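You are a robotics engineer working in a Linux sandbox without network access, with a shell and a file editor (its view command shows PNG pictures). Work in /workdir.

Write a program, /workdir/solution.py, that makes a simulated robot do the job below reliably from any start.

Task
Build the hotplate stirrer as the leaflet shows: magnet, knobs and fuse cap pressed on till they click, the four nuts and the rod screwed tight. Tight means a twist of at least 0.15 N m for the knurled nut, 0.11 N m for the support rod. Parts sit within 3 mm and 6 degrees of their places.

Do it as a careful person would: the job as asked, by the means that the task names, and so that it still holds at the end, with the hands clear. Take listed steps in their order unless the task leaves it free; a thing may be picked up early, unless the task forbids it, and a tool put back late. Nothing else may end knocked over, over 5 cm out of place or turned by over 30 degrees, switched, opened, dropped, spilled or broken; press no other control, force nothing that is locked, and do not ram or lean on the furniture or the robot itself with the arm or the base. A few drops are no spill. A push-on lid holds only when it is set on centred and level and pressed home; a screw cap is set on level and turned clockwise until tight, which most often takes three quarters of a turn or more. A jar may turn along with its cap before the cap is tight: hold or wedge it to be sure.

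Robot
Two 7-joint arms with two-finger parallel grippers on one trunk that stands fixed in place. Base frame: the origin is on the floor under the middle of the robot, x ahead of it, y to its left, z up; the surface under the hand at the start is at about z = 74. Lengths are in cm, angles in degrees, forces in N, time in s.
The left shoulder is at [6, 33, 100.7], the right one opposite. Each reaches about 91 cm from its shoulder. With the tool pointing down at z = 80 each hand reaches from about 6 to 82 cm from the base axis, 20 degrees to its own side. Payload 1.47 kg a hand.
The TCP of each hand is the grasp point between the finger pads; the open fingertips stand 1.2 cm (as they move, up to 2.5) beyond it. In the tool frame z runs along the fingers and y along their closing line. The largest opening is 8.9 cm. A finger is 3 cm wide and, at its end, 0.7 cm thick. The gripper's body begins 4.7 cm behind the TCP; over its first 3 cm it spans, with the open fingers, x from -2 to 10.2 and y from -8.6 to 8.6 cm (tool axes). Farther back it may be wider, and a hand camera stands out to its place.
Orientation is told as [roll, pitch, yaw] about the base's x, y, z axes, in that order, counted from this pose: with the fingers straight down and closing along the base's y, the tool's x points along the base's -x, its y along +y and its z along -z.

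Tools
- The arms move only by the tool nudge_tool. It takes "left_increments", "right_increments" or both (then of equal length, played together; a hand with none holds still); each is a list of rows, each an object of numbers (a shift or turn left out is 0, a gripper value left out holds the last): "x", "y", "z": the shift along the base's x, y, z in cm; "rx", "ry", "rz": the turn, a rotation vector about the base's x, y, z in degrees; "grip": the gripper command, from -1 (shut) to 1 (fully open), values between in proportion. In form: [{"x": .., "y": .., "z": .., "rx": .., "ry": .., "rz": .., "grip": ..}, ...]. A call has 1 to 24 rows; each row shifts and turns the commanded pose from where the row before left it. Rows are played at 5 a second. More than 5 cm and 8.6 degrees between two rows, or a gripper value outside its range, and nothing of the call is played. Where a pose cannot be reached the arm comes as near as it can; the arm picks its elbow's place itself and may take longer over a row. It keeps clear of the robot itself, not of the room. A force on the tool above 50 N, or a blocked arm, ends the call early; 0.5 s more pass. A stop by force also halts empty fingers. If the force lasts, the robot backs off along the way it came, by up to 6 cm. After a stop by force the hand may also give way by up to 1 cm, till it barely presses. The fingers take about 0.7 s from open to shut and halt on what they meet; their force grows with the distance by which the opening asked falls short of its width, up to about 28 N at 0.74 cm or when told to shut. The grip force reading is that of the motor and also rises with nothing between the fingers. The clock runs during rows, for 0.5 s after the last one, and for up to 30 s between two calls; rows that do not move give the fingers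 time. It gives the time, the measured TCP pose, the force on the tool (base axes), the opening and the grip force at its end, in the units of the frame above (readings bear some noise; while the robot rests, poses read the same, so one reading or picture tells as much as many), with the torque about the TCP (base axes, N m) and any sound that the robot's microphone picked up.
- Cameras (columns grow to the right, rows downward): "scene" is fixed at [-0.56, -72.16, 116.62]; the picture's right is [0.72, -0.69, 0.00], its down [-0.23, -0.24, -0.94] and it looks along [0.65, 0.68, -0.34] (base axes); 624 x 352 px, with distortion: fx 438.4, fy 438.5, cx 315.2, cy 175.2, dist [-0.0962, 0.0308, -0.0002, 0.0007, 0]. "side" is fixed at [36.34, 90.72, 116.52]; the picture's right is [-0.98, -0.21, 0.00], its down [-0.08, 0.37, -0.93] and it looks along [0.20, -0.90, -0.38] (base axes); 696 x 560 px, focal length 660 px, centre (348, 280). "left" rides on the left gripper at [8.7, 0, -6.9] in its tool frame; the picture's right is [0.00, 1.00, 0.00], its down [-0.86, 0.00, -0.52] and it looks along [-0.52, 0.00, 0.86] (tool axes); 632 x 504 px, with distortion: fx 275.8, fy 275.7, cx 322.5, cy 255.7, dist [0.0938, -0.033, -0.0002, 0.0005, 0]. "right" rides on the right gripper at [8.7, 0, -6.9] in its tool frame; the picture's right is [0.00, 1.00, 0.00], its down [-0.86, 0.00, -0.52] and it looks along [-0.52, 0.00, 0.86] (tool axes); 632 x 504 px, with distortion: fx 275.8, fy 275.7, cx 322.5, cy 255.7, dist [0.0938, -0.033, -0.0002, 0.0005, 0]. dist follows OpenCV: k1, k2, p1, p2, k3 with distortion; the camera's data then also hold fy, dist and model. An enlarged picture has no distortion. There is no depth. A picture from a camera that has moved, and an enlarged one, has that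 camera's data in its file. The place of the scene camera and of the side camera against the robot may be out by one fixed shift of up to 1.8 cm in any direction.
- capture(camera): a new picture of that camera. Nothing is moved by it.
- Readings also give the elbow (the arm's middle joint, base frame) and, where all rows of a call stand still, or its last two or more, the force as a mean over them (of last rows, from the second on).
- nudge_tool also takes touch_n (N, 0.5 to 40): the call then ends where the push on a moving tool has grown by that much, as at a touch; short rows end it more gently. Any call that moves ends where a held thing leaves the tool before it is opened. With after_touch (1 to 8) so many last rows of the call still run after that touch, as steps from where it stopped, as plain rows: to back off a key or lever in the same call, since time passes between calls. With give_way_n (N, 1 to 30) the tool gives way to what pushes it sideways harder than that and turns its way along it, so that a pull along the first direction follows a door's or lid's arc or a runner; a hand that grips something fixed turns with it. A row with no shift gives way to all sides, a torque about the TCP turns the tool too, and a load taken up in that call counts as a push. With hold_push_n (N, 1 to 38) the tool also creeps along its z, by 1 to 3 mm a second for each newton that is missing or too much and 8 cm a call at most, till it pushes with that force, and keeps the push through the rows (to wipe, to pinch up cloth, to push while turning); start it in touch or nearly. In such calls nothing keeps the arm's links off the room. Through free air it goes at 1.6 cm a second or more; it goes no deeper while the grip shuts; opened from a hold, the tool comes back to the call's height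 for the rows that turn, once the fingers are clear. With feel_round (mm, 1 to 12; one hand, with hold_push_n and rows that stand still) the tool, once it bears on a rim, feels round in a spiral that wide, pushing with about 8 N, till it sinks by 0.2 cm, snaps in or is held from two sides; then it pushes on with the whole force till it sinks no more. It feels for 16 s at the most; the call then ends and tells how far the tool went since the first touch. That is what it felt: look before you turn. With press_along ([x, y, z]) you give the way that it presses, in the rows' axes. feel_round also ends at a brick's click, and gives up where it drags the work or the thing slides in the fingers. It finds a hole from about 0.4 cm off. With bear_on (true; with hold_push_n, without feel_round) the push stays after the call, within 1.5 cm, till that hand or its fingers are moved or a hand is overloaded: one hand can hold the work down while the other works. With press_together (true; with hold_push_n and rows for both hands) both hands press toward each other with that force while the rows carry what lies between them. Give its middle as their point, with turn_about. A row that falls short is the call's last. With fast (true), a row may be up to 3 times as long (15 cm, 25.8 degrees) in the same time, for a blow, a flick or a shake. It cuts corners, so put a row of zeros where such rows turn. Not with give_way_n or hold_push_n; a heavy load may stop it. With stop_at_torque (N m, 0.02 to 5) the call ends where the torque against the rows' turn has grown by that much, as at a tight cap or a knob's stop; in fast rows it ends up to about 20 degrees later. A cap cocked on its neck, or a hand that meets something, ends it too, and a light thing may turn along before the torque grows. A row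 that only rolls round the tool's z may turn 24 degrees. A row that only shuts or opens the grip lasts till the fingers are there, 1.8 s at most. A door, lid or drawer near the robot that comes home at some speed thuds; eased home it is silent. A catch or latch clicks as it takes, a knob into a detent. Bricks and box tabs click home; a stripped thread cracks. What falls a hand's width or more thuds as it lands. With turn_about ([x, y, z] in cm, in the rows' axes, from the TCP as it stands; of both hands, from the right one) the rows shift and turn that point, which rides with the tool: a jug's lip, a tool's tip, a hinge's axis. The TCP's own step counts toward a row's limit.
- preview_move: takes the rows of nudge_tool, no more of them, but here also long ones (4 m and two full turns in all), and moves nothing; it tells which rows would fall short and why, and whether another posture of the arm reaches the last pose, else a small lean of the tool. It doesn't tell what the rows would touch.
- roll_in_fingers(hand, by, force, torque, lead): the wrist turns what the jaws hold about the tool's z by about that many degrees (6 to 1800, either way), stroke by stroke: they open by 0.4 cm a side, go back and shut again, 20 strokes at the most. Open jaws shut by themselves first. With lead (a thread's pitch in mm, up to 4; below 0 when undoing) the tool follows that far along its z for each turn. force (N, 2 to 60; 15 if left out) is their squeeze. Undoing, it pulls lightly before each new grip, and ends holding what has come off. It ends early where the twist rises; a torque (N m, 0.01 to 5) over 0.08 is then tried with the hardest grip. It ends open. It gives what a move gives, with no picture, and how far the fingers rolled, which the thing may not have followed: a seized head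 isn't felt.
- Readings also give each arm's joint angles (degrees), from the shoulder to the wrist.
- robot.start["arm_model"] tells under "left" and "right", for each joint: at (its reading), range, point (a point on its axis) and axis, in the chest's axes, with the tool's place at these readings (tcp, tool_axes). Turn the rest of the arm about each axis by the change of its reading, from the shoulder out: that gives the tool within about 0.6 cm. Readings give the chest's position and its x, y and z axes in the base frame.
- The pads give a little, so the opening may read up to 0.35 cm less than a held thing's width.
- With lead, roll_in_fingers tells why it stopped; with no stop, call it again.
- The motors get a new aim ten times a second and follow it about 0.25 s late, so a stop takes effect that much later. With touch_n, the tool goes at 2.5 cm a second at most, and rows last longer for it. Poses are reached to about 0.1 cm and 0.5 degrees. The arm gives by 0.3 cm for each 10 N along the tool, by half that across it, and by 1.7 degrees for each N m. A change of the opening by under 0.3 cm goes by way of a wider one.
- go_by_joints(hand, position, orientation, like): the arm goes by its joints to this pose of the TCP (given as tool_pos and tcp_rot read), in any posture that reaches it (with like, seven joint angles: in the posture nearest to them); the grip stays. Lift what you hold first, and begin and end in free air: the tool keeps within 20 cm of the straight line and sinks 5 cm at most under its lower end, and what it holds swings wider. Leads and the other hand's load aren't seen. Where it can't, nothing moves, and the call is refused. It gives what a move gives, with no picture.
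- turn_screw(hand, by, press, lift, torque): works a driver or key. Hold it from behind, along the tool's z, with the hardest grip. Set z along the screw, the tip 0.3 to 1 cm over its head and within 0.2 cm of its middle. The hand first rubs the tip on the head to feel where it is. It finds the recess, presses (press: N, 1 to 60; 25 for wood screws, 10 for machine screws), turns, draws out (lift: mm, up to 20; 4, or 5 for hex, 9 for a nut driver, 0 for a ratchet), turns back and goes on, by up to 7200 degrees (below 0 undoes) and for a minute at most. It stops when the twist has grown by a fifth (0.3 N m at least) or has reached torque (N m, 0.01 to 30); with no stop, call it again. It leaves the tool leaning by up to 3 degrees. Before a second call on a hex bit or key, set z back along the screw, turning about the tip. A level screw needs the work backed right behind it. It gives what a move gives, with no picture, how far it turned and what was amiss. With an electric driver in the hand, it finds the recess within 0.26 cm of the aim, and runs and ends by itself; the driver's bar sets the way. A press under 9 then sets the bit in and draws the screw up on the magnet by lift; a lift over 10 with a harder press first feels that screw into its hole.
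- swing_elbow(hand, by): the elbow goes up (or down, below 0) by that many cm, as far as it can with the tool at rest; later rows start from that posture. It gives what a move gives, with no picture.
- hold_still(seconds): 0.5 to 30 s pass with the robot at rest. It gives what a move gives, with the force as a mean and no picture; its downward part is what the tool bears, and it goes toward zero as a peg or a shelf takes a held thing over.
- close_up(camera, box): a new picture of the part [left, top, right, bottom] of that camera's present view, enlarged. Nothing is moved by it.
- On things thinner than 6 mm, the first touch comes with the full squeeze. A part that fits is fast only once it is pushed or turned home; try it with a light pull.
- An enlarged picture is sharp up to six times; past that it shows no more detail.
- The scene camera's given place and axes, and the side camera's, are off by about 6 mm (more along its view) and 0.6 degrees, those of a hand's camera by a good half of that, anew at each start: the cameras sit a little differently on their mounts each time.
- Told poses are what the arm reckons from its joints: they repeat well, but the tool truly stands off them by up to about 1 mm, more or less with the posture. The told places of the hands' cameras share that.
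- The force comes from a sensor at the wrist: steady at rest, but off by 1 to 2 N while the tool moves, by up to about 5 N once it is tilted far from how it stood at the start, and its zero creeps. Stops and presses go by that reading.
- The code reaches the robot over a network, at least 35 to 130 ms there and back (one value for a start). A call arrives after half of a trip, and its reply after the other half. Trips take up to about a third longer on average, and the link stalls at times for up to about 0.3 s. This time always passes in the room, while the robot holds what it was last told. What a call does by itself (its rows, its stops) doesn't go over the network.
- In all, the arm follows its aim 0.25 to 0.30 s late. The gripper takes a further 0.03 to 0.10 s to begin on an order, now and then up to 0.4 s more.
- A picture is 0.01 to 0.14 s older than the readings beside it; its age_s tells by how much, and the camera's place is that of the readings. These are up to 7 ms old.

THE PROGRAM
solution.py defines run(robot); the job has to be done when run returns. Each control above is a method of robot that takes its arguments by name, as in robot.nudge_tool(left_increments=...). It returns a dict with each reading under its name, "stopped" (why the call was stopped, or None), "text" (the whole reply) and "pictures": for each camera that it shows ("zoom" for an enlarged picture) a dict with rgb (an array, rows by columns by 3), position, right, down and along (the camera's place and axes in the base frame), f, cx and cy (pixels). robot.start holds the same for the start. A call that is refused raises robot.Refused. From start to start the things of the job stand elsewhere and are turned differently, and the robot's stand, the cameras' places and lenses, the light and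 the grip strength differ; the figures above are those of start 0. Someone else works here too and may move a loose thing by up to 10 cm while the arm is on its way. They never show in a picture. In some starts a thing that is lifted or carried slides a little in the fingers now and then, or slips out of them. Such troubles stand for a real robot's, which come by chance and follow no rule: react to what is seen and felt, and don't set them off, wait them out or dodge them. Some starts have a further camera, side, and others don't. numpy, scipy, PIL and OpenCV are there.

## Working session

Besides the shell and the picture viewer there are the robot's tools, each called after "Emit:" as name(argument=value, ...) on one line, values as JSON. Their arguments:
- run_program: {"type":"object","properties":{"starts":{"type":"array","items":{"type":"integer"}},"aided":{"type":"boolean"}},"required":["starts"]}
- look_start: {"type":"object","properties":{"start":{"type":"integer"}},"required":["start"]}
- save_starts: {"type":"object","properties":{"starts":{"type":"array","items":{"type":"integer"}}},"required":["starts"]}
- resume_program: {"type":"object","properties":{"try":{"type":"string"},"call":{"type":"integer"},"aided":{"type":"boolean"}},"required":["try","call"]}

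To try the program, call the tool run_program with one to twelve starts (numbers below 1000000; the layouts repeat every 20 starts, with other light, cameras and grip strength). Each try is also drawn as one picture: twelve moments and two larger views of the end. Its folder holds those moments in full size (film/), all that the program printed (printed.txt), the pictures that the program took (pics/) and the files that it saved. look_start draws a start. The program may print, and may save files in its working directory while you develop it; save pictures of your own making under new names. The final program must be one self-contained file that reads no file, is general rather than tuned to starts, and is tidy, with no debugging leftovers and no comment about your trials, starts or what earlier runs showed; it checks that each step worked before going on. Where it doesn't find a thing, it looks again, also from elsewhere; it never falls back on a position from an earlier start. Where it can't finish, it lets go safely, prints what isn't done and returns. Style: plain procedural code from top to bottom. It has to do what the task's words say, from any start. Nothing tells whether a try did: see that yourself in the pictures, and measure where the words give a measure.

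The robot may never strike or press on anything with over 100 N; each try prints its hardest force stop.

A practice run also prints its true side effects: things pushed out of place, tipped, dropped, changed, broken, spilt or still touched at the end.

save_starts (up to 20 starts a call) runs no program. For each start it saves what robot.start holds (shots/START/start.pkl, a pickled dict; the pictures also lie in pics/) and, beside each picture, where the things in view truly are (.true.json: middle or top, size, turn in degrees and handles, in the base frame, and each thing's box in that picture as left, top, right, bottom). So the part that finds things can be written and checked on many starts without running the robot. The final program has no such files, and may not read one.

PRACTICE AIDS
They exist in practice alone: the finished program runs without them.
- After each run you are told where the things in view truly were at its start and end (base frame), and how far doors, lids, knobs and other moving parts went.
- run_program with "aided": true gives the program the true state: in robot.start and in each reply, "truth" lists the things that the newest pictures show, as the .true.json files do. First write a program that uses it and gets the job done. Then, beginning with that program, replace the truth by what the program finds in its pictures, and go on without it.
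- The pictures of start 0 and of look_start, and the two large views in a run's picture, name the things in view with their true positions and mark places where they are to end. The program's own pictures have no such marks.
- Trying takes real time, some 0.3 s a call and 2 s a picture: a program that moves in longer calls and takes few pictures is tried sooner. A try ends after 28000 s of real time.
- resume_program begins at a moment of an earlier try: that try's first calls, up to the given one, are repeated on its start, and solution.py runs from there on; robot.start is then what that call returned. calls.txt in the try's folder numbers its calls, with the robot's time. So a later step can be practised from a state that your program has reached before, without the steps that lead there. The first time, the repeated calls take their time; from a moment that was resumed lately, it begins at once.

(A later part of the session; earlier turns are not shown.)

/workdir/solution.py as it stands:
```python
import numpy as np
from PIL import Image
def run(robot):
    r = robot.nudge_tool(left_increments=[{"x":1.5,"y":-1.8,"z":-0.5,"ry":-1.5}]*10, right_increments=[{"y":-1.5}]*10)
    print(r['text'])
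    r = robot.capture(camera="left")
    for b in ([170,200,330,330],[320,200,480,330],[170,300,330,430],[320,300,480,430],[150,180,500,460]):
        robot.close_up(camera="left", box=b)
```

View /workdir/tmp/m.png

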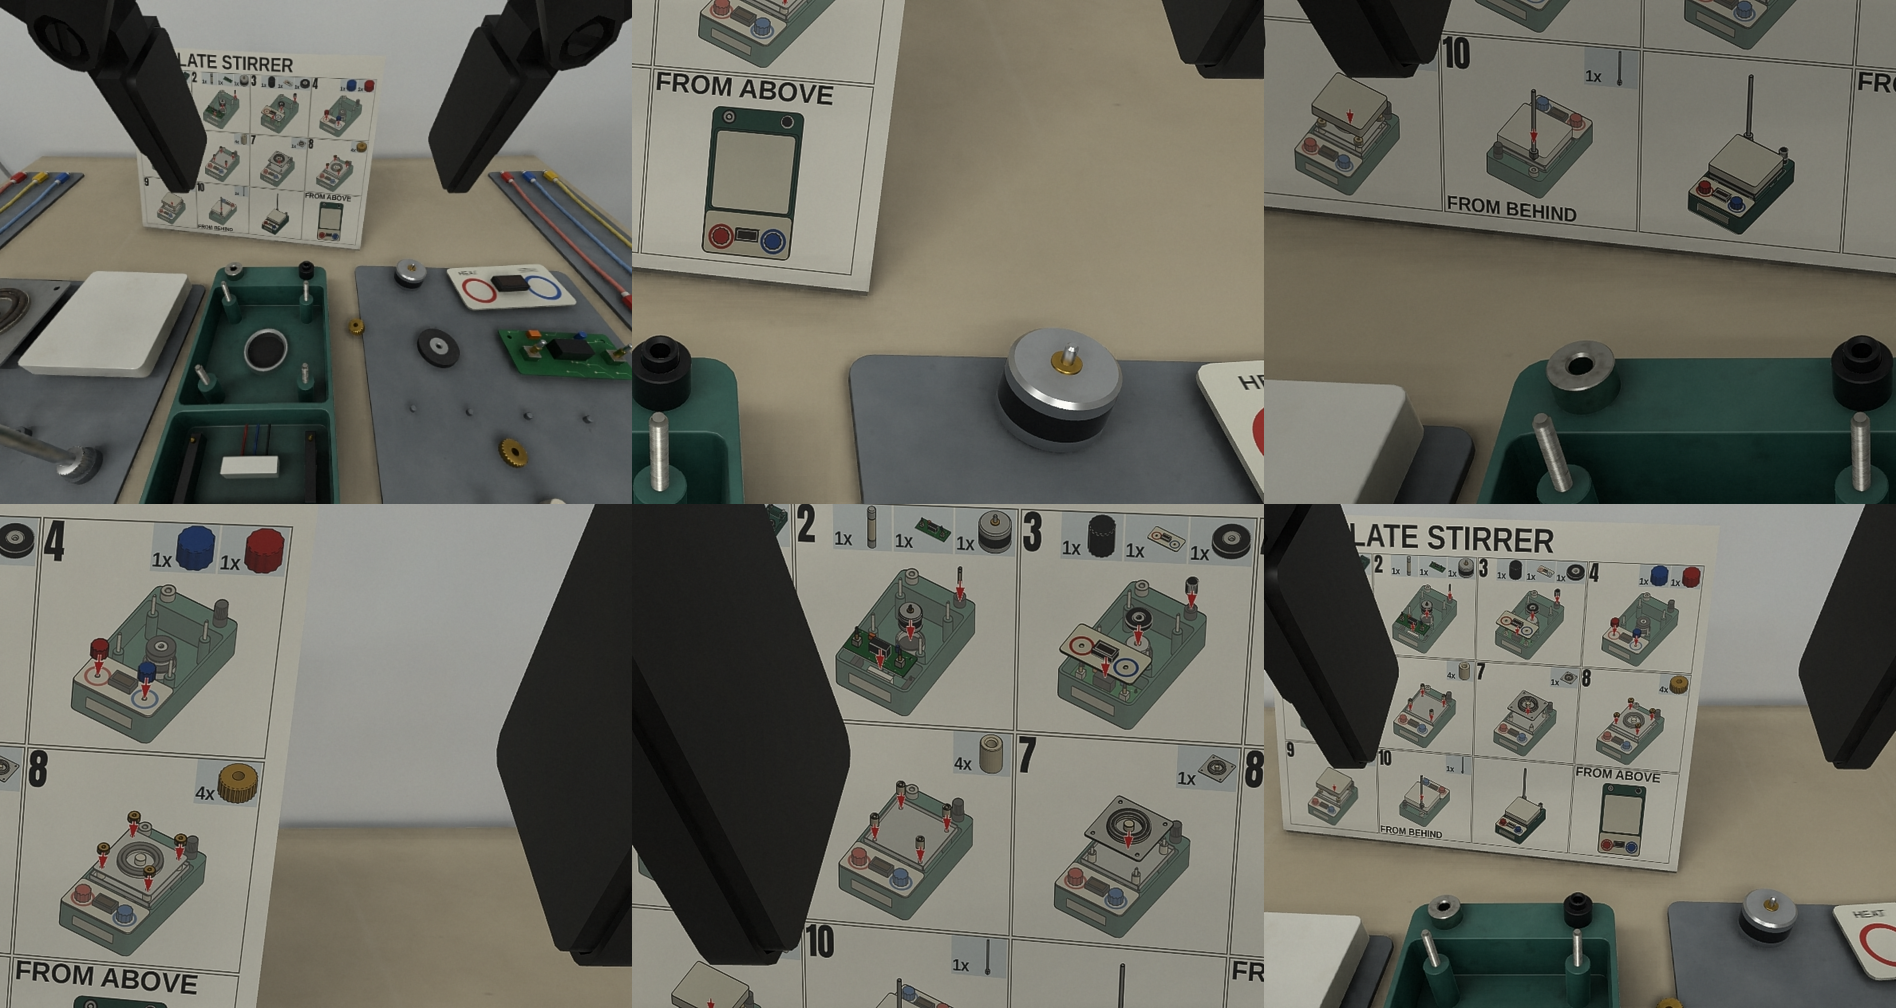

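```bash
cd /workdir; cat > truth.py <<'EOF'
import json,glob,pickle
def truth(i):
    out=[]
    for f in glob.glob(f'/workdir/shots/{i}/pics/*.true.json'):
        for t in json.load(open(f))['things']:
            if not any(o['name']==t['name'] and o['centre']==t['centre'] for o in out): out.append(t)
    return out
EOF
python3 -c "
from truth import *
from collections import defaultdict
D=defaultdict(list)
for i in range(20):
    for t in truth(i): D[t['name']].append((i,t['centre'],t['yaw'],t['tilt'],t['size']))
for k,v in D.items():
    print(k, v[0][4], len(v))
    print('  '+' | '.join(f'{i}:{c[0]:.0f},{c[1]:.0f},{c[2]},{y:.0f}'+(f' T{t}' if t else '') for i,c,y,t,s in v))
for i in range(20):
    s=pickle.load(open(f'shots/{i}/start.pkl','rb'))
    print(i,s['left_tool_pos'],s['left_tcp_rot'],s['right_tool_pos'],s['right_tcp_rot'],s['chest position'],s['pictures']['left']['f'],s['pictures']['left']['rgb'].shape, s['pictures']['scene']['position'].round())
"
```

```text
hotplate housing [15.6, 25.7, 9.4] 20
  0:56,2,78.7,-90 | 1:63,8,78.7,-94 | 2:58,2,78.7,-92 | 3:51,13,78.7,-89 | 4:46,-3,78.7,-90 | 5:57,2,78.7,-84 | 6:61,7,78.7,-92 | 7:67,-7,78.7,-89 | 8:58,3,78.7,-84 | 9:56,3,78.7,-87 | 10:55,-8,78.7,-89 | 11:53,8,78.7,-87 | 12:46,-2,78.7,-89 | 13:62,-2,78.7,94 | 14:54,-3,78.7,-90 | 15:62,3,78.7,-92 | 16:60,4,78.7,-88 | 17:58,-7,78.7,-93 | 18:61,2,78.7,-85 | 19:59,2,78.7,-95
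stirrer motor [4.4, 4.4, 4.1] 20
  0:70,-19,76.6,-58 | 1:74,-7,76.6,146 | 2:78,-15,76.4,97 T12 | 3:73,-16,76.1,-104 | 4:56,-20,76.6,-90 | 5:56,-14,76.6,68 | 6:67,-14,76.6,-35 | 7:76,-24,76.6,-90 | 8:67,-17,76.6,-76 | 9:77,-26,76.1,32 | 10:42,-24,76.6,170 | 11:38,-10,76.6,10 | 12:56,-16,76.6,-172 | 13:81,3,76.1,174 | 14:56,-15,76.6,-172 | 15:63,-12,76.6,-59 | 16:77,-13,76.5,31 T15 | 17:46,-27,76.6,-68 | 18:66,-16,76.6,107 | 19:44,-26,76.6,-83
circuit board [13.0, 5.6, 3.8] 20
  0:58,-34,77.3,-92 | 1:45,-14,76.5,-1 | 2:62,-34,77.3,-90 | 3:48,-17,77.3,-17 | 4:45,-48,76.7,-140 T7 | 5:53,-43,76.4,-13 T7 | 6:66,-31,77.3,-114 | 7:67,-51,76.9,93 T9 | 8:67,-41,76.9,-72 T8 | 9:52,-37,77.0,-173 T4 | 10:62,-45,77.3,-46 | 11:47,-38,76.5,-170 | 12:46,-42,77.3,81 | 13:67,-38,77.3,-90 | 14:57,-38,77.3,-90 | 15:42,-22,76.3,92 T8 | 16:56,-43,76.5,152 T6 | 17:52,-43,77.3,-171 | 18:47,-41,76.5,-7 | 19:56,-28,76.9,30 T10
control panel [15.2, 7.6, 1.4] 20
  0:69,-33,76.1,-86 | 1:70,-30,76.1,-90 | 2:72,-34,76.1,-90 | 3:66,-26,75.8,-175 T8 | 4:65,-37,75.5,38 T6 | 5:72,-32,75.5,79 T10 | 6:81,-28,75.1,119 T3 | 7:83,-46,75.2,68 T4 | 8:86,-32,75.0,-102 T4 | 9:67,-34,76.1,-90 | 10:76,-41,75.0,79 T4 | 11:63,-26,76.1,-77 | 12:60,-34,75.7,-43 T9 | 13:77,-38,76.1,-90 | 14:66,-42,76.1,98 T8 | 15:80,-38,75.4,-9 T6 | 16:72,-34,76.1,-90 | 17:72,-44,75.6,-67 T9 | 18:65,-35,75.9,-94 T8 | 19:72,-34,76.1,-90
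fuse [0.6, 0.6, 3.2] 20
  0:50,26,76.2,-93 | 1:56,31,76.2,-89 | 2:54,27,76.2,-88 | 3:47,37,76.2,-89 | 4:42,20,76.2,-89 | 5:53,26,76.2,-89 | 6:58,32,76.2,-88 | 7:59,16,76.2,-88 | 8:61,26,76.2,-90 | 9:52,26,76.2,-85 | 10:52,14,76.2,-90 | 11:46,30,76.2,-90 | 12:41,20,76.2,-90 | 13:61,21,76.2,-86 | 14:51,20,76.2,-90 | 15:56,26,76.2,-89 | 16:56,26,76.2,-90 | 17:51,17,76.2,-91 | 18:54,25,76.2,-91 | 19:57,26,76.2,-92
heat shield [13.2, 13.2, 1.0] 20
  0:46,39,76.7,-93 | 1:52,44,76.7,-89 | 2:49,40,76.7,-88 | 3:42,50,76.7,-89 | 4:38,33,76.7,-89 | 5:48,39,76.7,-89 | 6:53,45,76.7,-88 | 7:54,29,76.7,-88 | 8:56,38,76.7,-90 | 9:46,38,76.7,-85 | 10:47,28,76.7,-90 | 11:42,44,76.7,-90 | 12:36,34,76.7,-90 | 13:55,34,76.7,-86 | 14:46,34,76.7,-90 | 15:51,39,76.7,-89 | 16:52,38,76.7,-90 | 17:46,30,76.7,-91 | 18:50,38,76.7,-91 | 19:53,39,76.7,-92
ceramic spacer [1.6, 1.6, 2.0] 80
  0:38,8,75.0,150 | 0:52,-42,75.6,55 | 0:44,-24,75.6,11 | 0:43,-19,75.6,102 | 1:54,-30,75.6,-46 | 1:77,-19,74.7,91 T90 | 1:55,-10,75.6,73 | 1:71,-15,75.6,130 | 2:44,-15,75.6,-52 | 2:53,-39,75.6,89 | 2:44,-24,75.6,-96 | 2:58,-14,75.6,95 | 3:50,-1,75.6,-64 | 3:65,-7,75.6,-69 | 3:32,-29,74.7,-88 T90 | 3:31,-3,75.0,-16 | 4:33,-38,75.6,-123 | 4:49,-39,75.6,78 | 4:29,-33,75.6,-139 | 4:63,-18,74.7,-86 T90 | 5:36,-8,75.0,152 | 5:40,-14,75.6,-68 | 5:71,-16,75.6,60 | 5:58,-27,75.6,176 | 6:78,7,75.0,-30 | 6:49,-8,75.6,34 | 6:54,-32,75.6,145 | 6:51,-24,75.6,-178 | 7:52,-22,75.6,19 | 7:83,-32,74.7,94 T90 | 7:78,-32,75.6,72 | 7:56,-19,75.0,140 | 8:75,8,75.0,82 | 8:78,-26,75.6,136 | 8:57,-24,75.6,-70 | 8:46,-18,75.0,158 | 9:66,-12,75.6,163 | 9:54,-19,75.6,-18 | 9:40,-13,75.6,-101 | 9:47,-28,75.6,-15 | 10:53,-28,75.6,-118 | 10:37,-1,75.0,31 | 10:51,-22,75.6,133 | 10:73,-30,74.7,85 T90 | 11:38,-34,75.6,-21 | 11:34,-15,75.6,38 | 11:59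,-15,75.6,49 | 11:32,-25,74.7,93 T90 | 12:43,-26,75.6,141 | 12:32,-30,75.6,-121 | 12:31,-25,75.6,-130 | 12:30,-21,75.6,76 | 13:54,-41,75.6,140 | 13:92,-35,75.0,93 | 13:61,-14,75.0,-130 | 13:80,-22,75.6,44 | 14:66,-25,75.6,178 | 14:73,1,75.0,35 | 14:50,-15,75.6,-70 | 14:44,-47,75.6,1 | 15:44,2,75.0,-90 | 15:74,-22,75.6,131 | 15:42,-10,74.7,-82 T90 | 15:51,-40,75.6,-171 | 16:42,-34,75.0,38 | 16:42,-14,75.0,62 | 16:44,-29,75.6,-56 | 16:80,-27,75.0,57 | 17:36,-2,75.0,62 | 17:36,-31,75.0,-171 | 17:53,-34,75.6,125 | 17:48,-19,75.0,108 | 18:43,-9,75.0,-157 | 18:56,-36,75.6,153 | 18:74,-41,75.6,-36 | 18:42,-15,75.0,-78 | 19:43,6,75.0,39 | 19:79,-16,75.0,54 | 19:79,-43,75.0,85 | 19:79,-20,75.0,89
heater plate [12.6, 12.6, 1.5] 20
  0:63,38,76.9,-93 | 1:69,44,76.9,-89 | 2:66,41,76.9,-88 | 3:59,51,76.9,-89 | 4:55,34,76.9,-89 | 5:65,40,76.9,-89 | 6:70,45,76.9,-88 | 7:71,29,76.9,-88 | 8:74,38,76.9,-90 | 9:63,40,76.9,-85 | 10:64,27,76.9,-90 | 11:58,44,76.9,-90 | 12:54,34,76.9,-90 | 13:72,35,76.9,-86 | 14:64,34,76.9,-90 | 15:68,39,76.9,-89 | 16:68,38,76.9,-90 | 17:64,29,76.9,-91 | 18:67,38,76.9,-91 | 19:70,38,76.9,-92
white top plate [13.6, 13.6, 2.4] 20
  0:62,21,77.4,-93 | 1:69,27,77.4,-89 | 2:67,24,77.4,-88 | 3:60,34,77.4,-89 | 4:55,16,77.4,-89 | 5:65,23,77.4,-89 | 6:70,28,77.4,-88 | 7:71,12,77.4,-88 | 8:74,22,77.4,-90 | 9:65,23,77.4,-85 | 10:64,10,77.4,-90 | 11:58,26,77.4,-90 | 12:54,16,77.4,-90 | 13:74,18,77.4,-86 | 14:64,16,77.4,-90 | 15:68,22,77.4,-89 | 16:68,22,77.4,-90 | 17:63,12,77.4,-91 | 18:66,21,77.4,-91 | 19:70,21,77.4,-92
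ring magnet [4.8, 4.8, 1.0] 20
  0:59,-20,75.1,150 | 1:88,-31,74.5,95 | 2:74,-22,75.1,100 | 3:40,-10,75.1,-9 | 4:59,-26,75.1,-108 | 5:65,-21,75.1,-13 | 6:57,-18,75.1,-88 | 7:72,-31,75.1,-7 | 8:76,-17,75.1,119 | 9:72,-15,75.0,-76 T12 | 10:64,-23,75.1,140 | 11:76,-30,74.5,-127 | 12:61,-46,75.1,-21 | 13:60,-22,75.1,121 | 14:40,-39,75.1,54 | 15:42,-4,74.5,147 | 16:51,-20,75.1,-170 | 17:66,-32,75.1,-90 | 18:75,-26,75.1,-155 | 19:56,-39,75.1,-97
red knob [3.0, 3.0, 1.8] 20
  0:37,-6,74.9,82 | 1:45,-22,75.5,91 | 2:42,-34,75.3,96 T15 | 3:44,-3,75.5,66 | 4:46,-16,75.5,-46 | 5:36,-27,74.9,145 | 6:41,-9,74.9,111 | 7:48,-44,75.3,91 T20 | 8:83,-17,75.2,78 T15 | 9:39,5,74.9,-165 | 10:36,-7,74.9,176 | 11:31,-10,74.9,86 | 12:63,-8,74.9,107 | 13:74,-19,75.5,38 | 14:48,-26,75.5,-156 | 15:55,-9,75.3,-13 T18 | 16:67,-15,75.5,-45 | 17:54,-20,75.5,-72 | 18:41,-33,74.9,-58 | 19:84,-32,74.9,-43
blue knob [3.0, 3.0, 1.8] 20
  0:40,-29,75.5,4 | 1:45,5,74.9,-22 | 2:84,-31,74.9,-170 | 3:59,-2,75.5,59 | 4:28,-23,75.4,76 T23 | 5:44,-30,75.5,-114 | 6:66,-6,75.5,-165 | 7:59,-50,75.5,131 | 8:49,-33,75.5,147 | 9:62,-16,75.5,44 | 10:36,-49,74.9,-40 | 11:36,-0,74.9,-45 | 12:62,-21,75.3,12 T15 | 13:51,-36,75.5,169 | 14:65,-14,75.4,-97 T22 | 15:42,-38,75.2,130 T14 | 16:91,-24,74.9,-31 | 17:47,-53,75.3,108 T18 | 18:47,-31,75.5,-58 | 19:43,-16,75.4,45 T22
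fuse cap [2.1, 2.1, 2.1] 20
  0:50,30,75.6,34 | 1:42,31,75.0,69 | 2:89,28,75.0,63 | 3:37,28,75.6,105 | 4:27,-6,75.0,114 | 5:39,24,75.3,76 T22 | 6:42,38,75.0,163 | 7:50,-12,75.0,-45 | 8:47,28,75.0,-81 T89 | 9:46,21,75.6,149 | 10:47,38,75.0,112 | 11:73,42,75.0,-99 | 12:63,21,75.0,161 | 13:64,14,75.6,-123 | 14:36,11,75.0,-42 | 15:40,6,75.0,-12 | 16:41,25,75.0,93 | 17:35,-12,75.0,-119 | 18:43,27,75.6,101 | 19:41,20,75.0,89
0 [36.47, 14.29, 110.62] [0.0, 0.1, 0.1] [38.58, -25.52, 110.47] [0.0, 0.0, 0.1] [-0.01, -0.0, 100.7] 275.8 (504, 632, 3) [ -1. -72. 117.]
1 [39.84, 23.52, 109.9] [0.0, -0.2, 0.0] [48.09, -11.19, 104.48] [0.1, 0.0, 0.0] [-0.0, 0.0, 100.7] 275.8 (504, 632, 3) [ 59.  -6. 191.]
2 [36.91, 12.94, 110.07] [0.1, 0.1, 0.1] [41.36, -20.8, 108.71] [-0.1, 0.0, 0.0] [0.01, -0.0, 100.71] 275.8 (504, 632, 3) [ 38.  10. 183.]
3 [38.77, 30.69, 109.5] [0.0, 0.0, 0.0] [48.06, -12.98, 105.32] [0.0, 0.0, -0.1] [-0.01, -0.0, 100.7] 275.8 (504, 632, 3) [  5. -94. 165.]
4 [46.18, 3.03, 99.79] [0.0, 0.0, 0.0] [41.48, -27.69, 110.63] [-0.1, 0.0, 0.1] [-0.02, 0.01, 100.71] 275.8 (504, 632, 3) [  8.   2. 184.]
5 [42.94, 17.37, 101.15] [0.0, 0.0, 0.1] [42.69, -17.9, 104.3] [0.0, -0.1, -0.1] [0.01, -0.01, 100.71] 275.8 (504, 632, 3) [ 82.  -5. 181.]
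6 [41.54, 20.38, 109.33] [0.0, -0.1, 0.0] [38.02, -9.48, 107.2] [0.0, 0.0, 0.0] [-0.01, -0.01, 100.71] 275.8 (504, 632, 3) [ 36.  94. 142.]
7 [45.19, 10.11, 102.05] [0.0, -0.1, 0.1] [49.0, -28.9, 100.14] [0.0, 0.1, 0.0] [0.0, -0.02, 100.69] 275.8 (504, 632, 3) [ 96. -87. 143.]
8 [44.92, 11.16, 105.24] [0.0, 0.0, 0.0] [40.96, -21.64, 109.43] [0.1, -0.1, 0.0] [-0.02, -0.0, 100.69] 275.8 (504, 632, 3) [  1.  72. 122.]
9 [42.15, 19.15, 103.71] [0.0, 0.0, 0.0] [40.99, -21.52, 108.15] [0.0, 0.0, 0.0] [-0.01, -0.0, 100.7] 275.8 (504, 632, 3) [ 58.  -1. 186.]
10 [48.78, 9.41, 104.16] [0.0, 0.0, 0.1] [39.97, -23.33, 105.17] [0.0, 0.0, 0.0] [-0.01, 0.01, 100.68] 275.8 (504, 632, 3) [ 79. -16. 187.]
11 [42.31, 18.74, 103.68] [0.1, -0.1, 0.1] [37.79, -10.3, 107.89] [0.0, 0.0, 0.0] [-0.01, 0.0, 100.7] 275.8 (504, 632, 3) [  8. -98. 158.]
12 [44.04, 14.17, 100.65] [0.0, 0.1, 0.0] [41.37, -20.62, 106.14] [0.1, 0.2, 0.1] [0.0, -0.0, 100.7] 275.8 (504, 632, 3) [ 27. -90. 138.]
13 [42.97, 17.05, 105.94] [0.0, 0.0, 0.0] [41.88, -19.72, 101.04] [0.0, 0.0, 0.0] [-0.01, -0.02, 100.7] 275.8 (504, 632, 3) [ 36.  12. 184.]
14 [36.87, 13.09, 110.57] [0.0, 0.0, 0.0] [40.31, -22.72, 109.24] [0.0, 0.1, 0.0] [-0.0, -0.0, 100.71] 275.8 (504, 632, 3) [ 78.  -0. 184.]
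15 [43.95, 14.51, 102.93] [0.0, 0.0, 0.1] [43.26, -16.36, 101.45] [-0.1, 0.1, 0.0] [0.01, -0.01, 100.71] 275.8 (504, 632, 3) [ 88.  16. 187.]
16 [36.7, 13.51, 110.07] [-0.1, 0.0, -0.1] [40.92, -21.66, 109.69] [0.0, 0.0, 0.0] [0.0, 0.0, 100.71] 275.8 (504, 632, 3) [ 48.  75. 146.]
17 [38.68, 5.82, 107.89] [0.1, 0.0, -0.1] [41.21, -34.95, 108.71] [0.4, -0.1, 0.0] [-0.01, 0.0, 100.7] 275.8 (504, 632, 3) [ 81. -12. 186.]
18 [43.65, 15.34, 100.75] [0.0, 0.0, 0.0] [38.27, -25.98, 110.02] [0.0, 0.0, 0.1] [-0.01, 0.01, 100.71] 275.8 (504, 632, 3) [  1. -35. 157.]
19 [43.9, 14.61, 101.55] [0.0, -0.1, 0.0] [40.54, -22.34, 109.0] [0.0, 0.0, 0.0] [0.02, 0.01, 100.69] 275.8 (504, 632, 3) [ 38.  -8. 186.]
```

```bash
cd /workdir; python3 -c "
from PIL import Image, ImageDraw
for k in range(2):
    W=Image.new('RGB',(500*4,330*3))
    for j in range(10):
        i=k*10+j
        m=Image.open(f'shots/{i}/pics/000_right.png').rotate(180).crop((0,100,632,504)).resize((500,320))
        ImageDraw.Draw(m).text((5,5),str(i),fill='yellow')
        W.paste(m,((j%4)*500,(j//4)*330))
    W.save(f'tmp/m{k}.png')
"
```

```text
(no output)
```

View /workdir/tmp/m0.png

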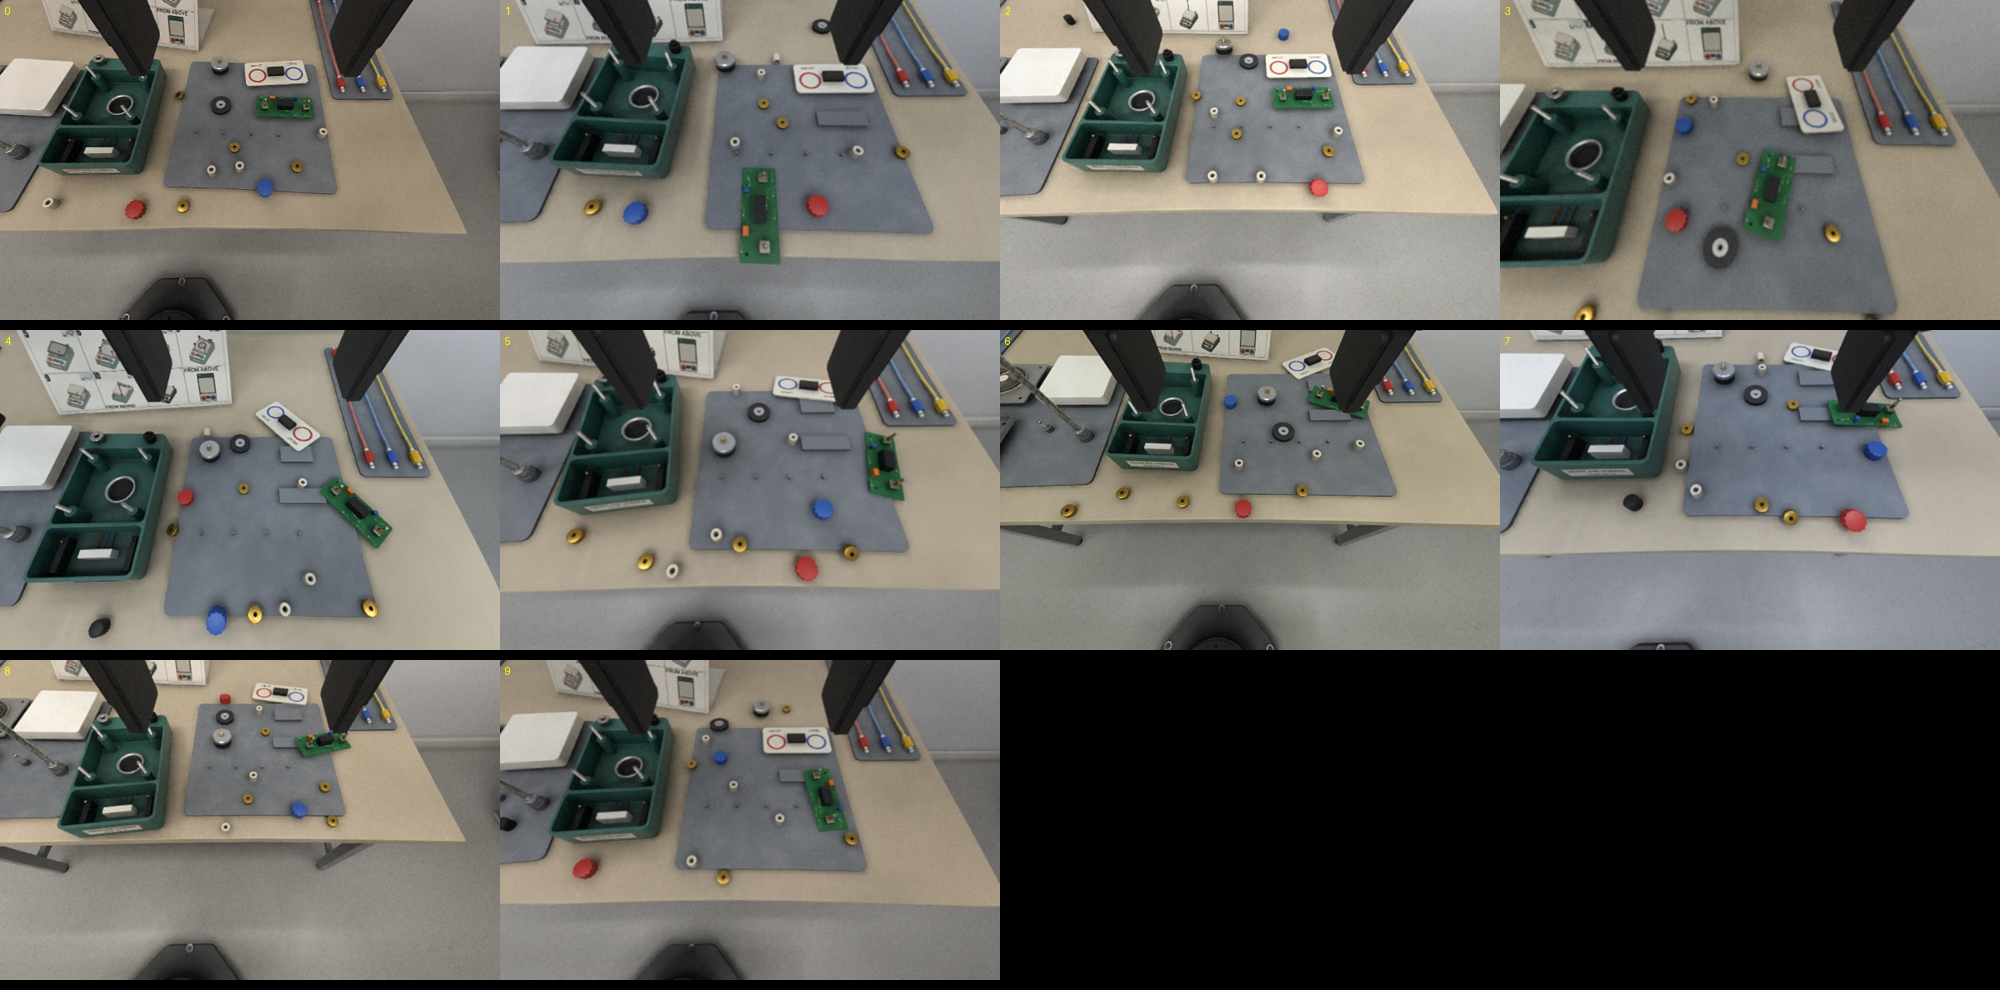

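View /workdir/tmp/m1.png

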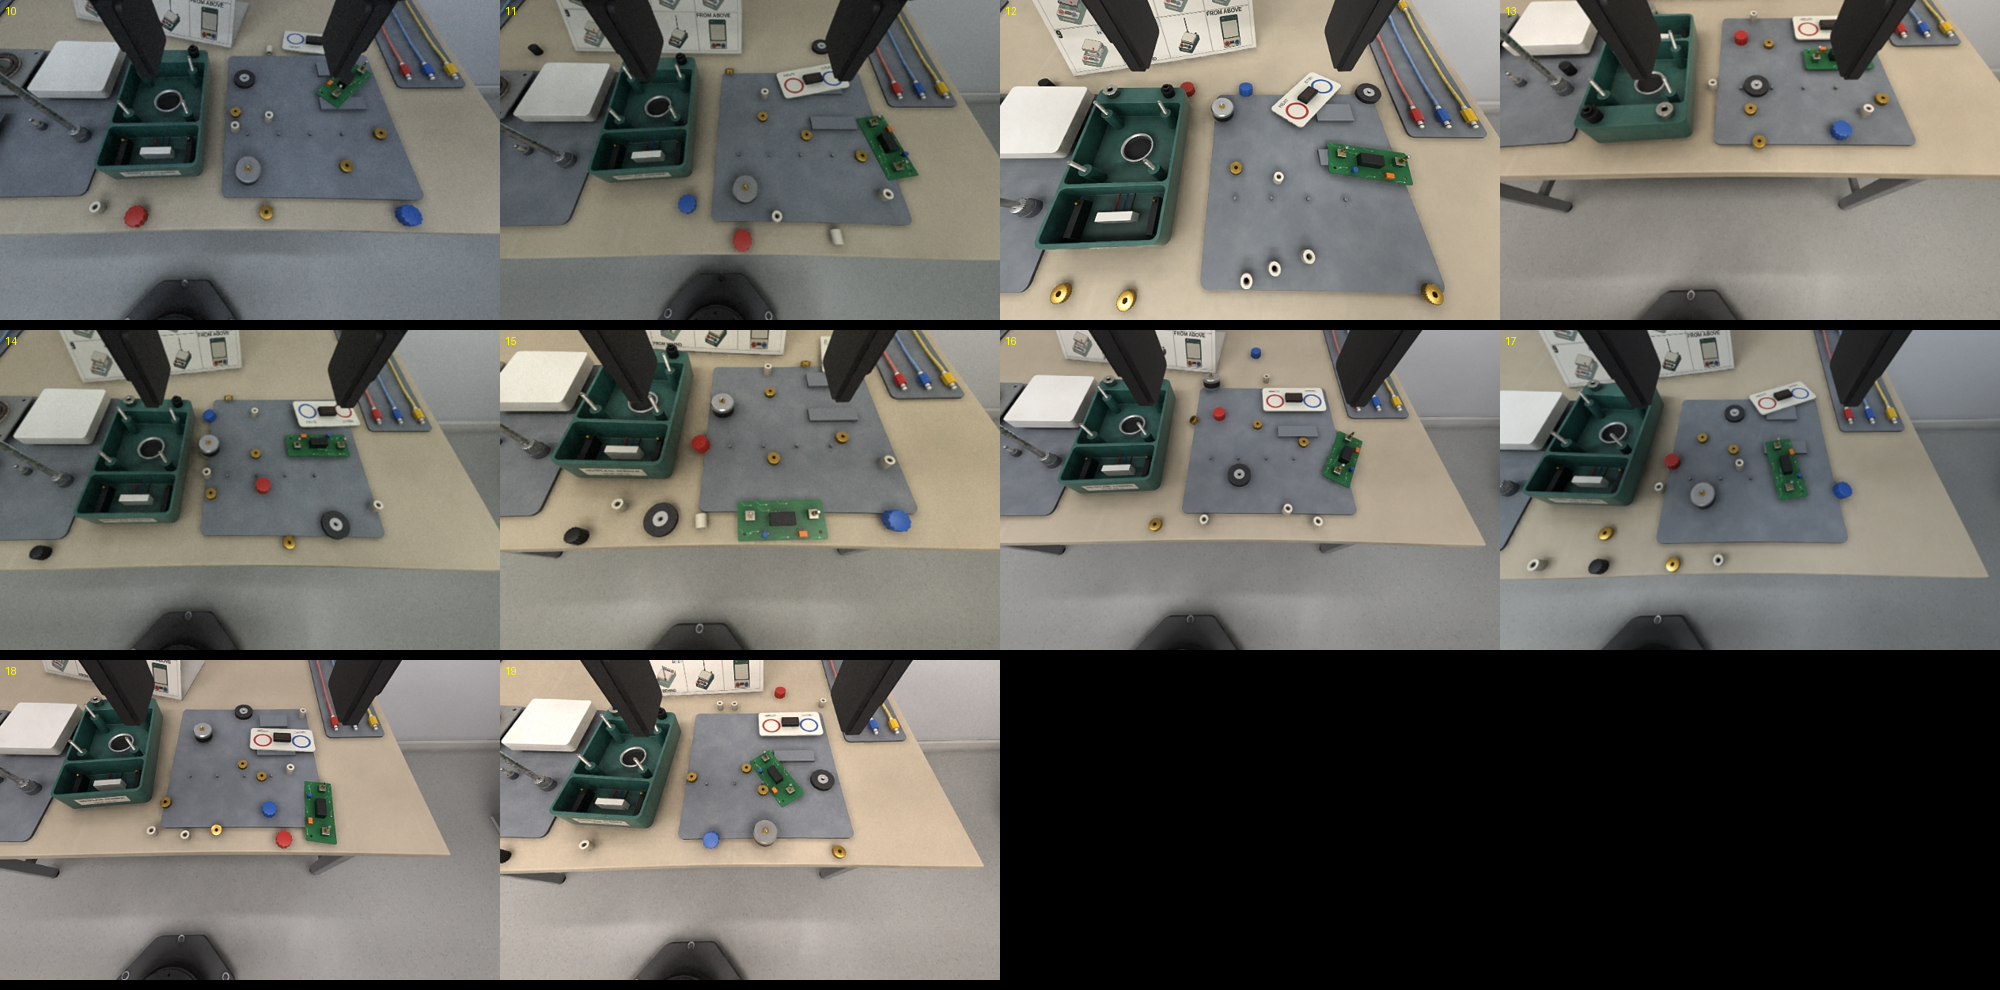

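```bash
cd /workdir; cat > devlib.py <<'EOF'
import numpy as np, cv2, pickle, time
from scipy.spatial.transform import Rotation as Rot
R0 = np.diag([-1., 1., -1.])
def rot(roll=0, pitch=0, yaw=0):
    return Rot.from_euler('xyz', [roll, pitch, yaw], degrees=True).as_matrix() @ R0
S = {}
def upd(r):
    for k, v in r.items():
        if k.startswith(('left', 'right', 'time')): S[k] = v
    return r
def pose(h):
    return np.array(S[h+'_tool_pos']), rot(*S[h+'_tcp_rot'])
def rows_to(h, p, R, step=4.5, ang=8.):
    p0, Ra = pose(h)
    d = np.array(p, float) - p0
    w = Rot.from_matrix(R @ Ra.T).as_rotvec(degrees=True)
    n = int(max(1, np.ceil(np.linalg.norm(d)/step), np.ceil(np.linalg.norm(w)/ang)))
    return [dict(zip(('x','y','z','rx','ry','rz'), map(float, np.r_[d, w]/n))) for _ in range(n)]
def move(robot, h, p, R=None, grip=None, step=4.5, ang=8., **kw):
    if R is None: R = pose(h)[1]
    rows = rows_to(h, p, R, step, ang)
    if grip is not None: rows[0]['grip'] = grip
    for i in range(0, len(rows), 24):
        r = upd(robot.nudge_tool(**{h+'_increments': rows[i:i+24]}, **kw))
        if r['stopped']: print('STOP', r['stopped']); break
    return r
def project(pic, P):
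    P = np.atleast_2d(P) - pic['position']
    x = P @ pic['right'] / (P @ pic['along']); y = P @ pic['down'] / (P @ pic['along'])
    if 'dist' in pic:
        k = pic['dist']; r2 = x*x + y*y; s = 1 + k[0]*r2 + k[1]*r2*r2
        x, y = x*s, y*s
    return np.c_[pic['f']*x + pic['cx'], pic['f']*y + pic['cy']]
CAM = np.array([8.7, 0, -6.9]); AL = np.array([-0.517, 0, 0.856])
def viewpose(P, R, dist):
    return np.array(P) - dist*(R @ AL) - R @ CAM
def campic(h):
    p, R = pose(h)
    return dict(position=p + R @ CAM, right=R[:,1], down=R @ np.array([-0.856,0,-0.517]), along=R @ AL, f=275.8, cx=322.5, cy=255.7, dist=[0.0938,-0.033])
def zoom(robot, h, P, rad):
    c = campic(h); u = project(c, P)[0]
    s = max(42, 275.8*rad/((np.array(P)-c['position']) @ c['along']))
    box = [int(u[0]-s*1.254), int(u[1]-s), int(u[0]+s*1.254), int(u[1]+s)]
    box = [max(0,box[0]), max(0,box[1]), min(632,box[2]), min(504,box[3])]
    return robot.close_up(camera=h, box=box)['pictures']['zoom']
EOF
cat devlib.py > solution.py; cat >> solution.py <<'EOF'
def run(robot):
    upd(robot.start)
    t=time.time()
    move(robot,'left',[40,30,112],rot())
    h='right'
    for P,R,d,zs in [
        ([55.9,2,79],rot(0,25,0),30,[([55.9,2,79],15),([48,2,79],7),([61,2,79],8)]),
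        ([55.9,2,79],rot(0,-15,0),30,[([55.9,2,79],12),([48,2,79],6),([66,2,81],6)]),
        ([55.9,2,79],rot(0,0,80),28,[([55.9,2,79],12),([48,2,79],6),([64,2,81],6)]),
        ([63,-30,76],rot(0,25,0),25,[([58.5,-34.5,77],6),([68.8,-33.1,76],7),([59.1,-19.9,75],3),([70.4,-19.1,77],3)]),
        ([63,-30,76],rot(0,-25,0),25,[([58.5,-34.5,77],6),([68.8,-33.1,76],7),([59.1,-19.9,75],3),([70.4,-19.1,77],3)]),
        ([44,-25,76],rot(0,-15,0),20,[([44,-22,75.5],4),([40.2,-29.3,75.5],2),([48.5,-23,75.5],2)]),
        ]:
        r=move(robot,h,viewpose(P,R,d),R)
        print(pose(h)[0],viewpose(P,R,d),S[h+'_tcp_rot'])
        for Q,rad in zs: zoom(robot,h,Q,rad)
    move(robot,h,[40,-30,110],rot())
    h='left'
    for P,R,d,zs in [
        ([55,35,76],rot(0,20,0),32,[([46.2,39.3,76.7],8),([63.2,38.4,77],8),([50,28,76],3)]),
        ([55,35,76],rot(0,-20,-60),32,[([46.2,39.3,76.7],8),([63.2,38.4,77],8),([50,28,76],3),([62.2,21.4,77],8),([48,19,82],12)]),
        ]:
        r=move(robot,h,viewpose(P,R,d),R)
        print(pose(h)[0],viewpose(P,R,d),S[h+'_tcp_rot'])
        for Q,rad in zs: zoom(robot,h,Q,rad)
    robot.close_up(camera='side',box=[320,180,450,420])
    robot.close_up(camera='side',box=[330,330,450,420])
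    print(time.time()-t)
EOF
```

```text
(no output)
```

Emit:
run_program(starts=[0])

```text
start 0: the program ran to its end; ended at 29 s after 40 calls; force stops 0; side effects: none; picture: runs/004_start0/film.png
truly, at the start (base frame, cm): hotplate housing middle [55.9, 2.0, 78.7], turned -90.0 degrees; stirrer motor middle [70.4, -19.1, 76.6], turned -58.0 degrees; circuit board middle [58.5, -34.5, 77.3], turned -92.0 degrees; control panel middle [68.8, -33.1, 76.1], turned -86.0 degrees; fuse middle [50.0, 26.1, 76.2], turned -93.0 degrees; heat shield middle [46.2, 39.3, 76.7], turned -93.0 degrees; ceramic spacer middle [38.1, 8.0, 75.0], turned 150.0 degrees; ceramic spacer middle [51.7, -41.8, 75.6], turned 55.0 degrees; ceramic spacer middle [44.2, -24.5, 75.6], turned 11.0 degrees; ceramic spacer middle [43.4, -19.2, 75.6], turned 102.0 degrees; heater plate middle [63.2, 38.4, 76.9], turned -93.0 degrees; white top plate middle [62.2, 21.4, 77.4], turned -93.0 degrees; ring magnet middle [59.1, -19.9, 75.1], turned 150.0 degrees; red knob middle [36.9, -6.4, 74.9], turned 82.0 degrees; blue knob middle [40.2, -29.3, 75.5], turned 4.0 degrees; fuse cap middle [49.8, 29.8, 75.6], turned 34.0 degrees
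truly, at the end (base frame, cm): hotplate housing middle [55.9, 2.0, 78.7], turned -90.0 degrees; stirrer motor middle [70.4, -19.1, 76.6], turned -58.0 degrees; circuit board middle [58.5, -34.5, 77.3], turned -92.0 degrees; control panel middle [68.8, -33.1, 76.1], turned -86.0 degrees; fuse middle [50.0, 26.1, 76.2], turned -93.0 degrees; heat shield middle [46.2, 39.3, 76.7], turned -93.0 degrees; ceramic spacer middle [38.1, 8.0, 75.0], turned 150.0 degrees; ceramic spacer middle [51.7, -41.8, 75.6], turned 55.0 degrees; ceramic spacer middle [44.2, -24.5, 75.6], turned 11.0 degrees; ceramic spacer middle [43.4, -19.2, 75.6], turned 102.0 degrees; heater plate middle [63.2, 38.4, 76.9], turned -93.0 degrees; white top plate middle [62.2, 21.4, 77.4], turned -93.0 degrees; ring magnet middle [59.1, -19.9, 75.1], turned 150.0 degrees; red knob middle [36.9, -6.4, 74.9], turned 82.0 degrees; blue knob middle [40.2, -29.3, 75.5], turned 4.0 degrees; fuse cap middle [49.8, 29.8, 75.6], turned 34.0 degrees
[ 55.62  -1.08 100.14] [57.66481493  2.         98.8984906 ] [-0.1, 22.2, -0.1]
[44.39  2.02 95.36] [44.46142346  2.         95.37752932] [0.1, -15.1, -0.1]
[53.49 -2.9  95.84] [54.89700813 -3.68824958 96.068     ] [-1.1, -1.8, 69.4]
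[ 65.11 -30.11  91.03] [ 65.2988144  -30.          90.92702507] [0.0, 25.0, -0.3]
[ 53.32 -29.83  87.39] [ 53.0428848  -30.          87.35590076] [-0.3, -24.9, 0.3]
[ 39.73 -25.04  85.4 ] [ 39.770751   -25.          85.44729871] [-0.1, -15.2, -0.1]
[54.65 35.08 98.02] [54.63772786 35.         97.93898719] [0.2, 19.9, 0.0]
[50.61 42.29 94.7 ] [47.81018715 47.45312115 92.57337518] [-5.2, -3.8, -35.5]
69.72666668891907
```

```bash
cd /workdir; cat > mont.py <<'EOF'
import sys,glob,os
from PIL import Image, ImageDraw
def mont(fs,out='tmp/m.png',cols=3,scale=1.0,rot=True):
    w,h=int(632*scale),int(504*scale)
    W=Image.new('RGB',(w*min(cols,len(fs)),h*((len(fs)+cols-1)//cols)))
    for i,f in enumerate(fs):
        m=Image.open(f).convert('RGB')
        if rot: m=m.rotate(180)
        s=min(w/m.width,h/m.height); m=m.resize((int(m.width*s),int(m.height*s)),Image.LANCZOS)
        ImageDraw.Draw(m).text((3,3),os.path.basename(f),fill='yellow')
        W.paste(m,((i%cols)*w,(i//cols)*h))
    W.save(out)
if __name__=='__main__':
    a=sys.argv[1:]; kw={}
    while '=' in a[0]:
        k,v=a.pop(0).split('='); kw[k]=v if k=='out' else eval(v)
    mont(a,**kw)
EOF
ls runs/004_start0/pics/*zoom.png | wc -l;  F=($(ls runs/004_start0/pics/*zoom.png)); python3 mont.py out=tmp/m0.png ${F[@]:0:9}; python3 mont.py out=tmp/m1.png cols=4 scale=0.78 ${F[@]:9:11}; python3 mont.py out=tmp/m2.png cols=4 scale=0.78 ${F[@]:20:10}; cat runs/004_start0/calls.txt | head -12
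```

```text
30
1 2.2 s nudge_tool
2 4.7 s nudge_tool
3 4.8 s close_up
4 4.8 s close_up
5 4.9 s close_up
6 6.9 s nudge_tool
7 7.0 s close_up
8 7.0 s close_up
9 7.1 s close_up
10 12.7 s nudge_tool
11 12.7 s close_up
12 12.8 s close_up
```

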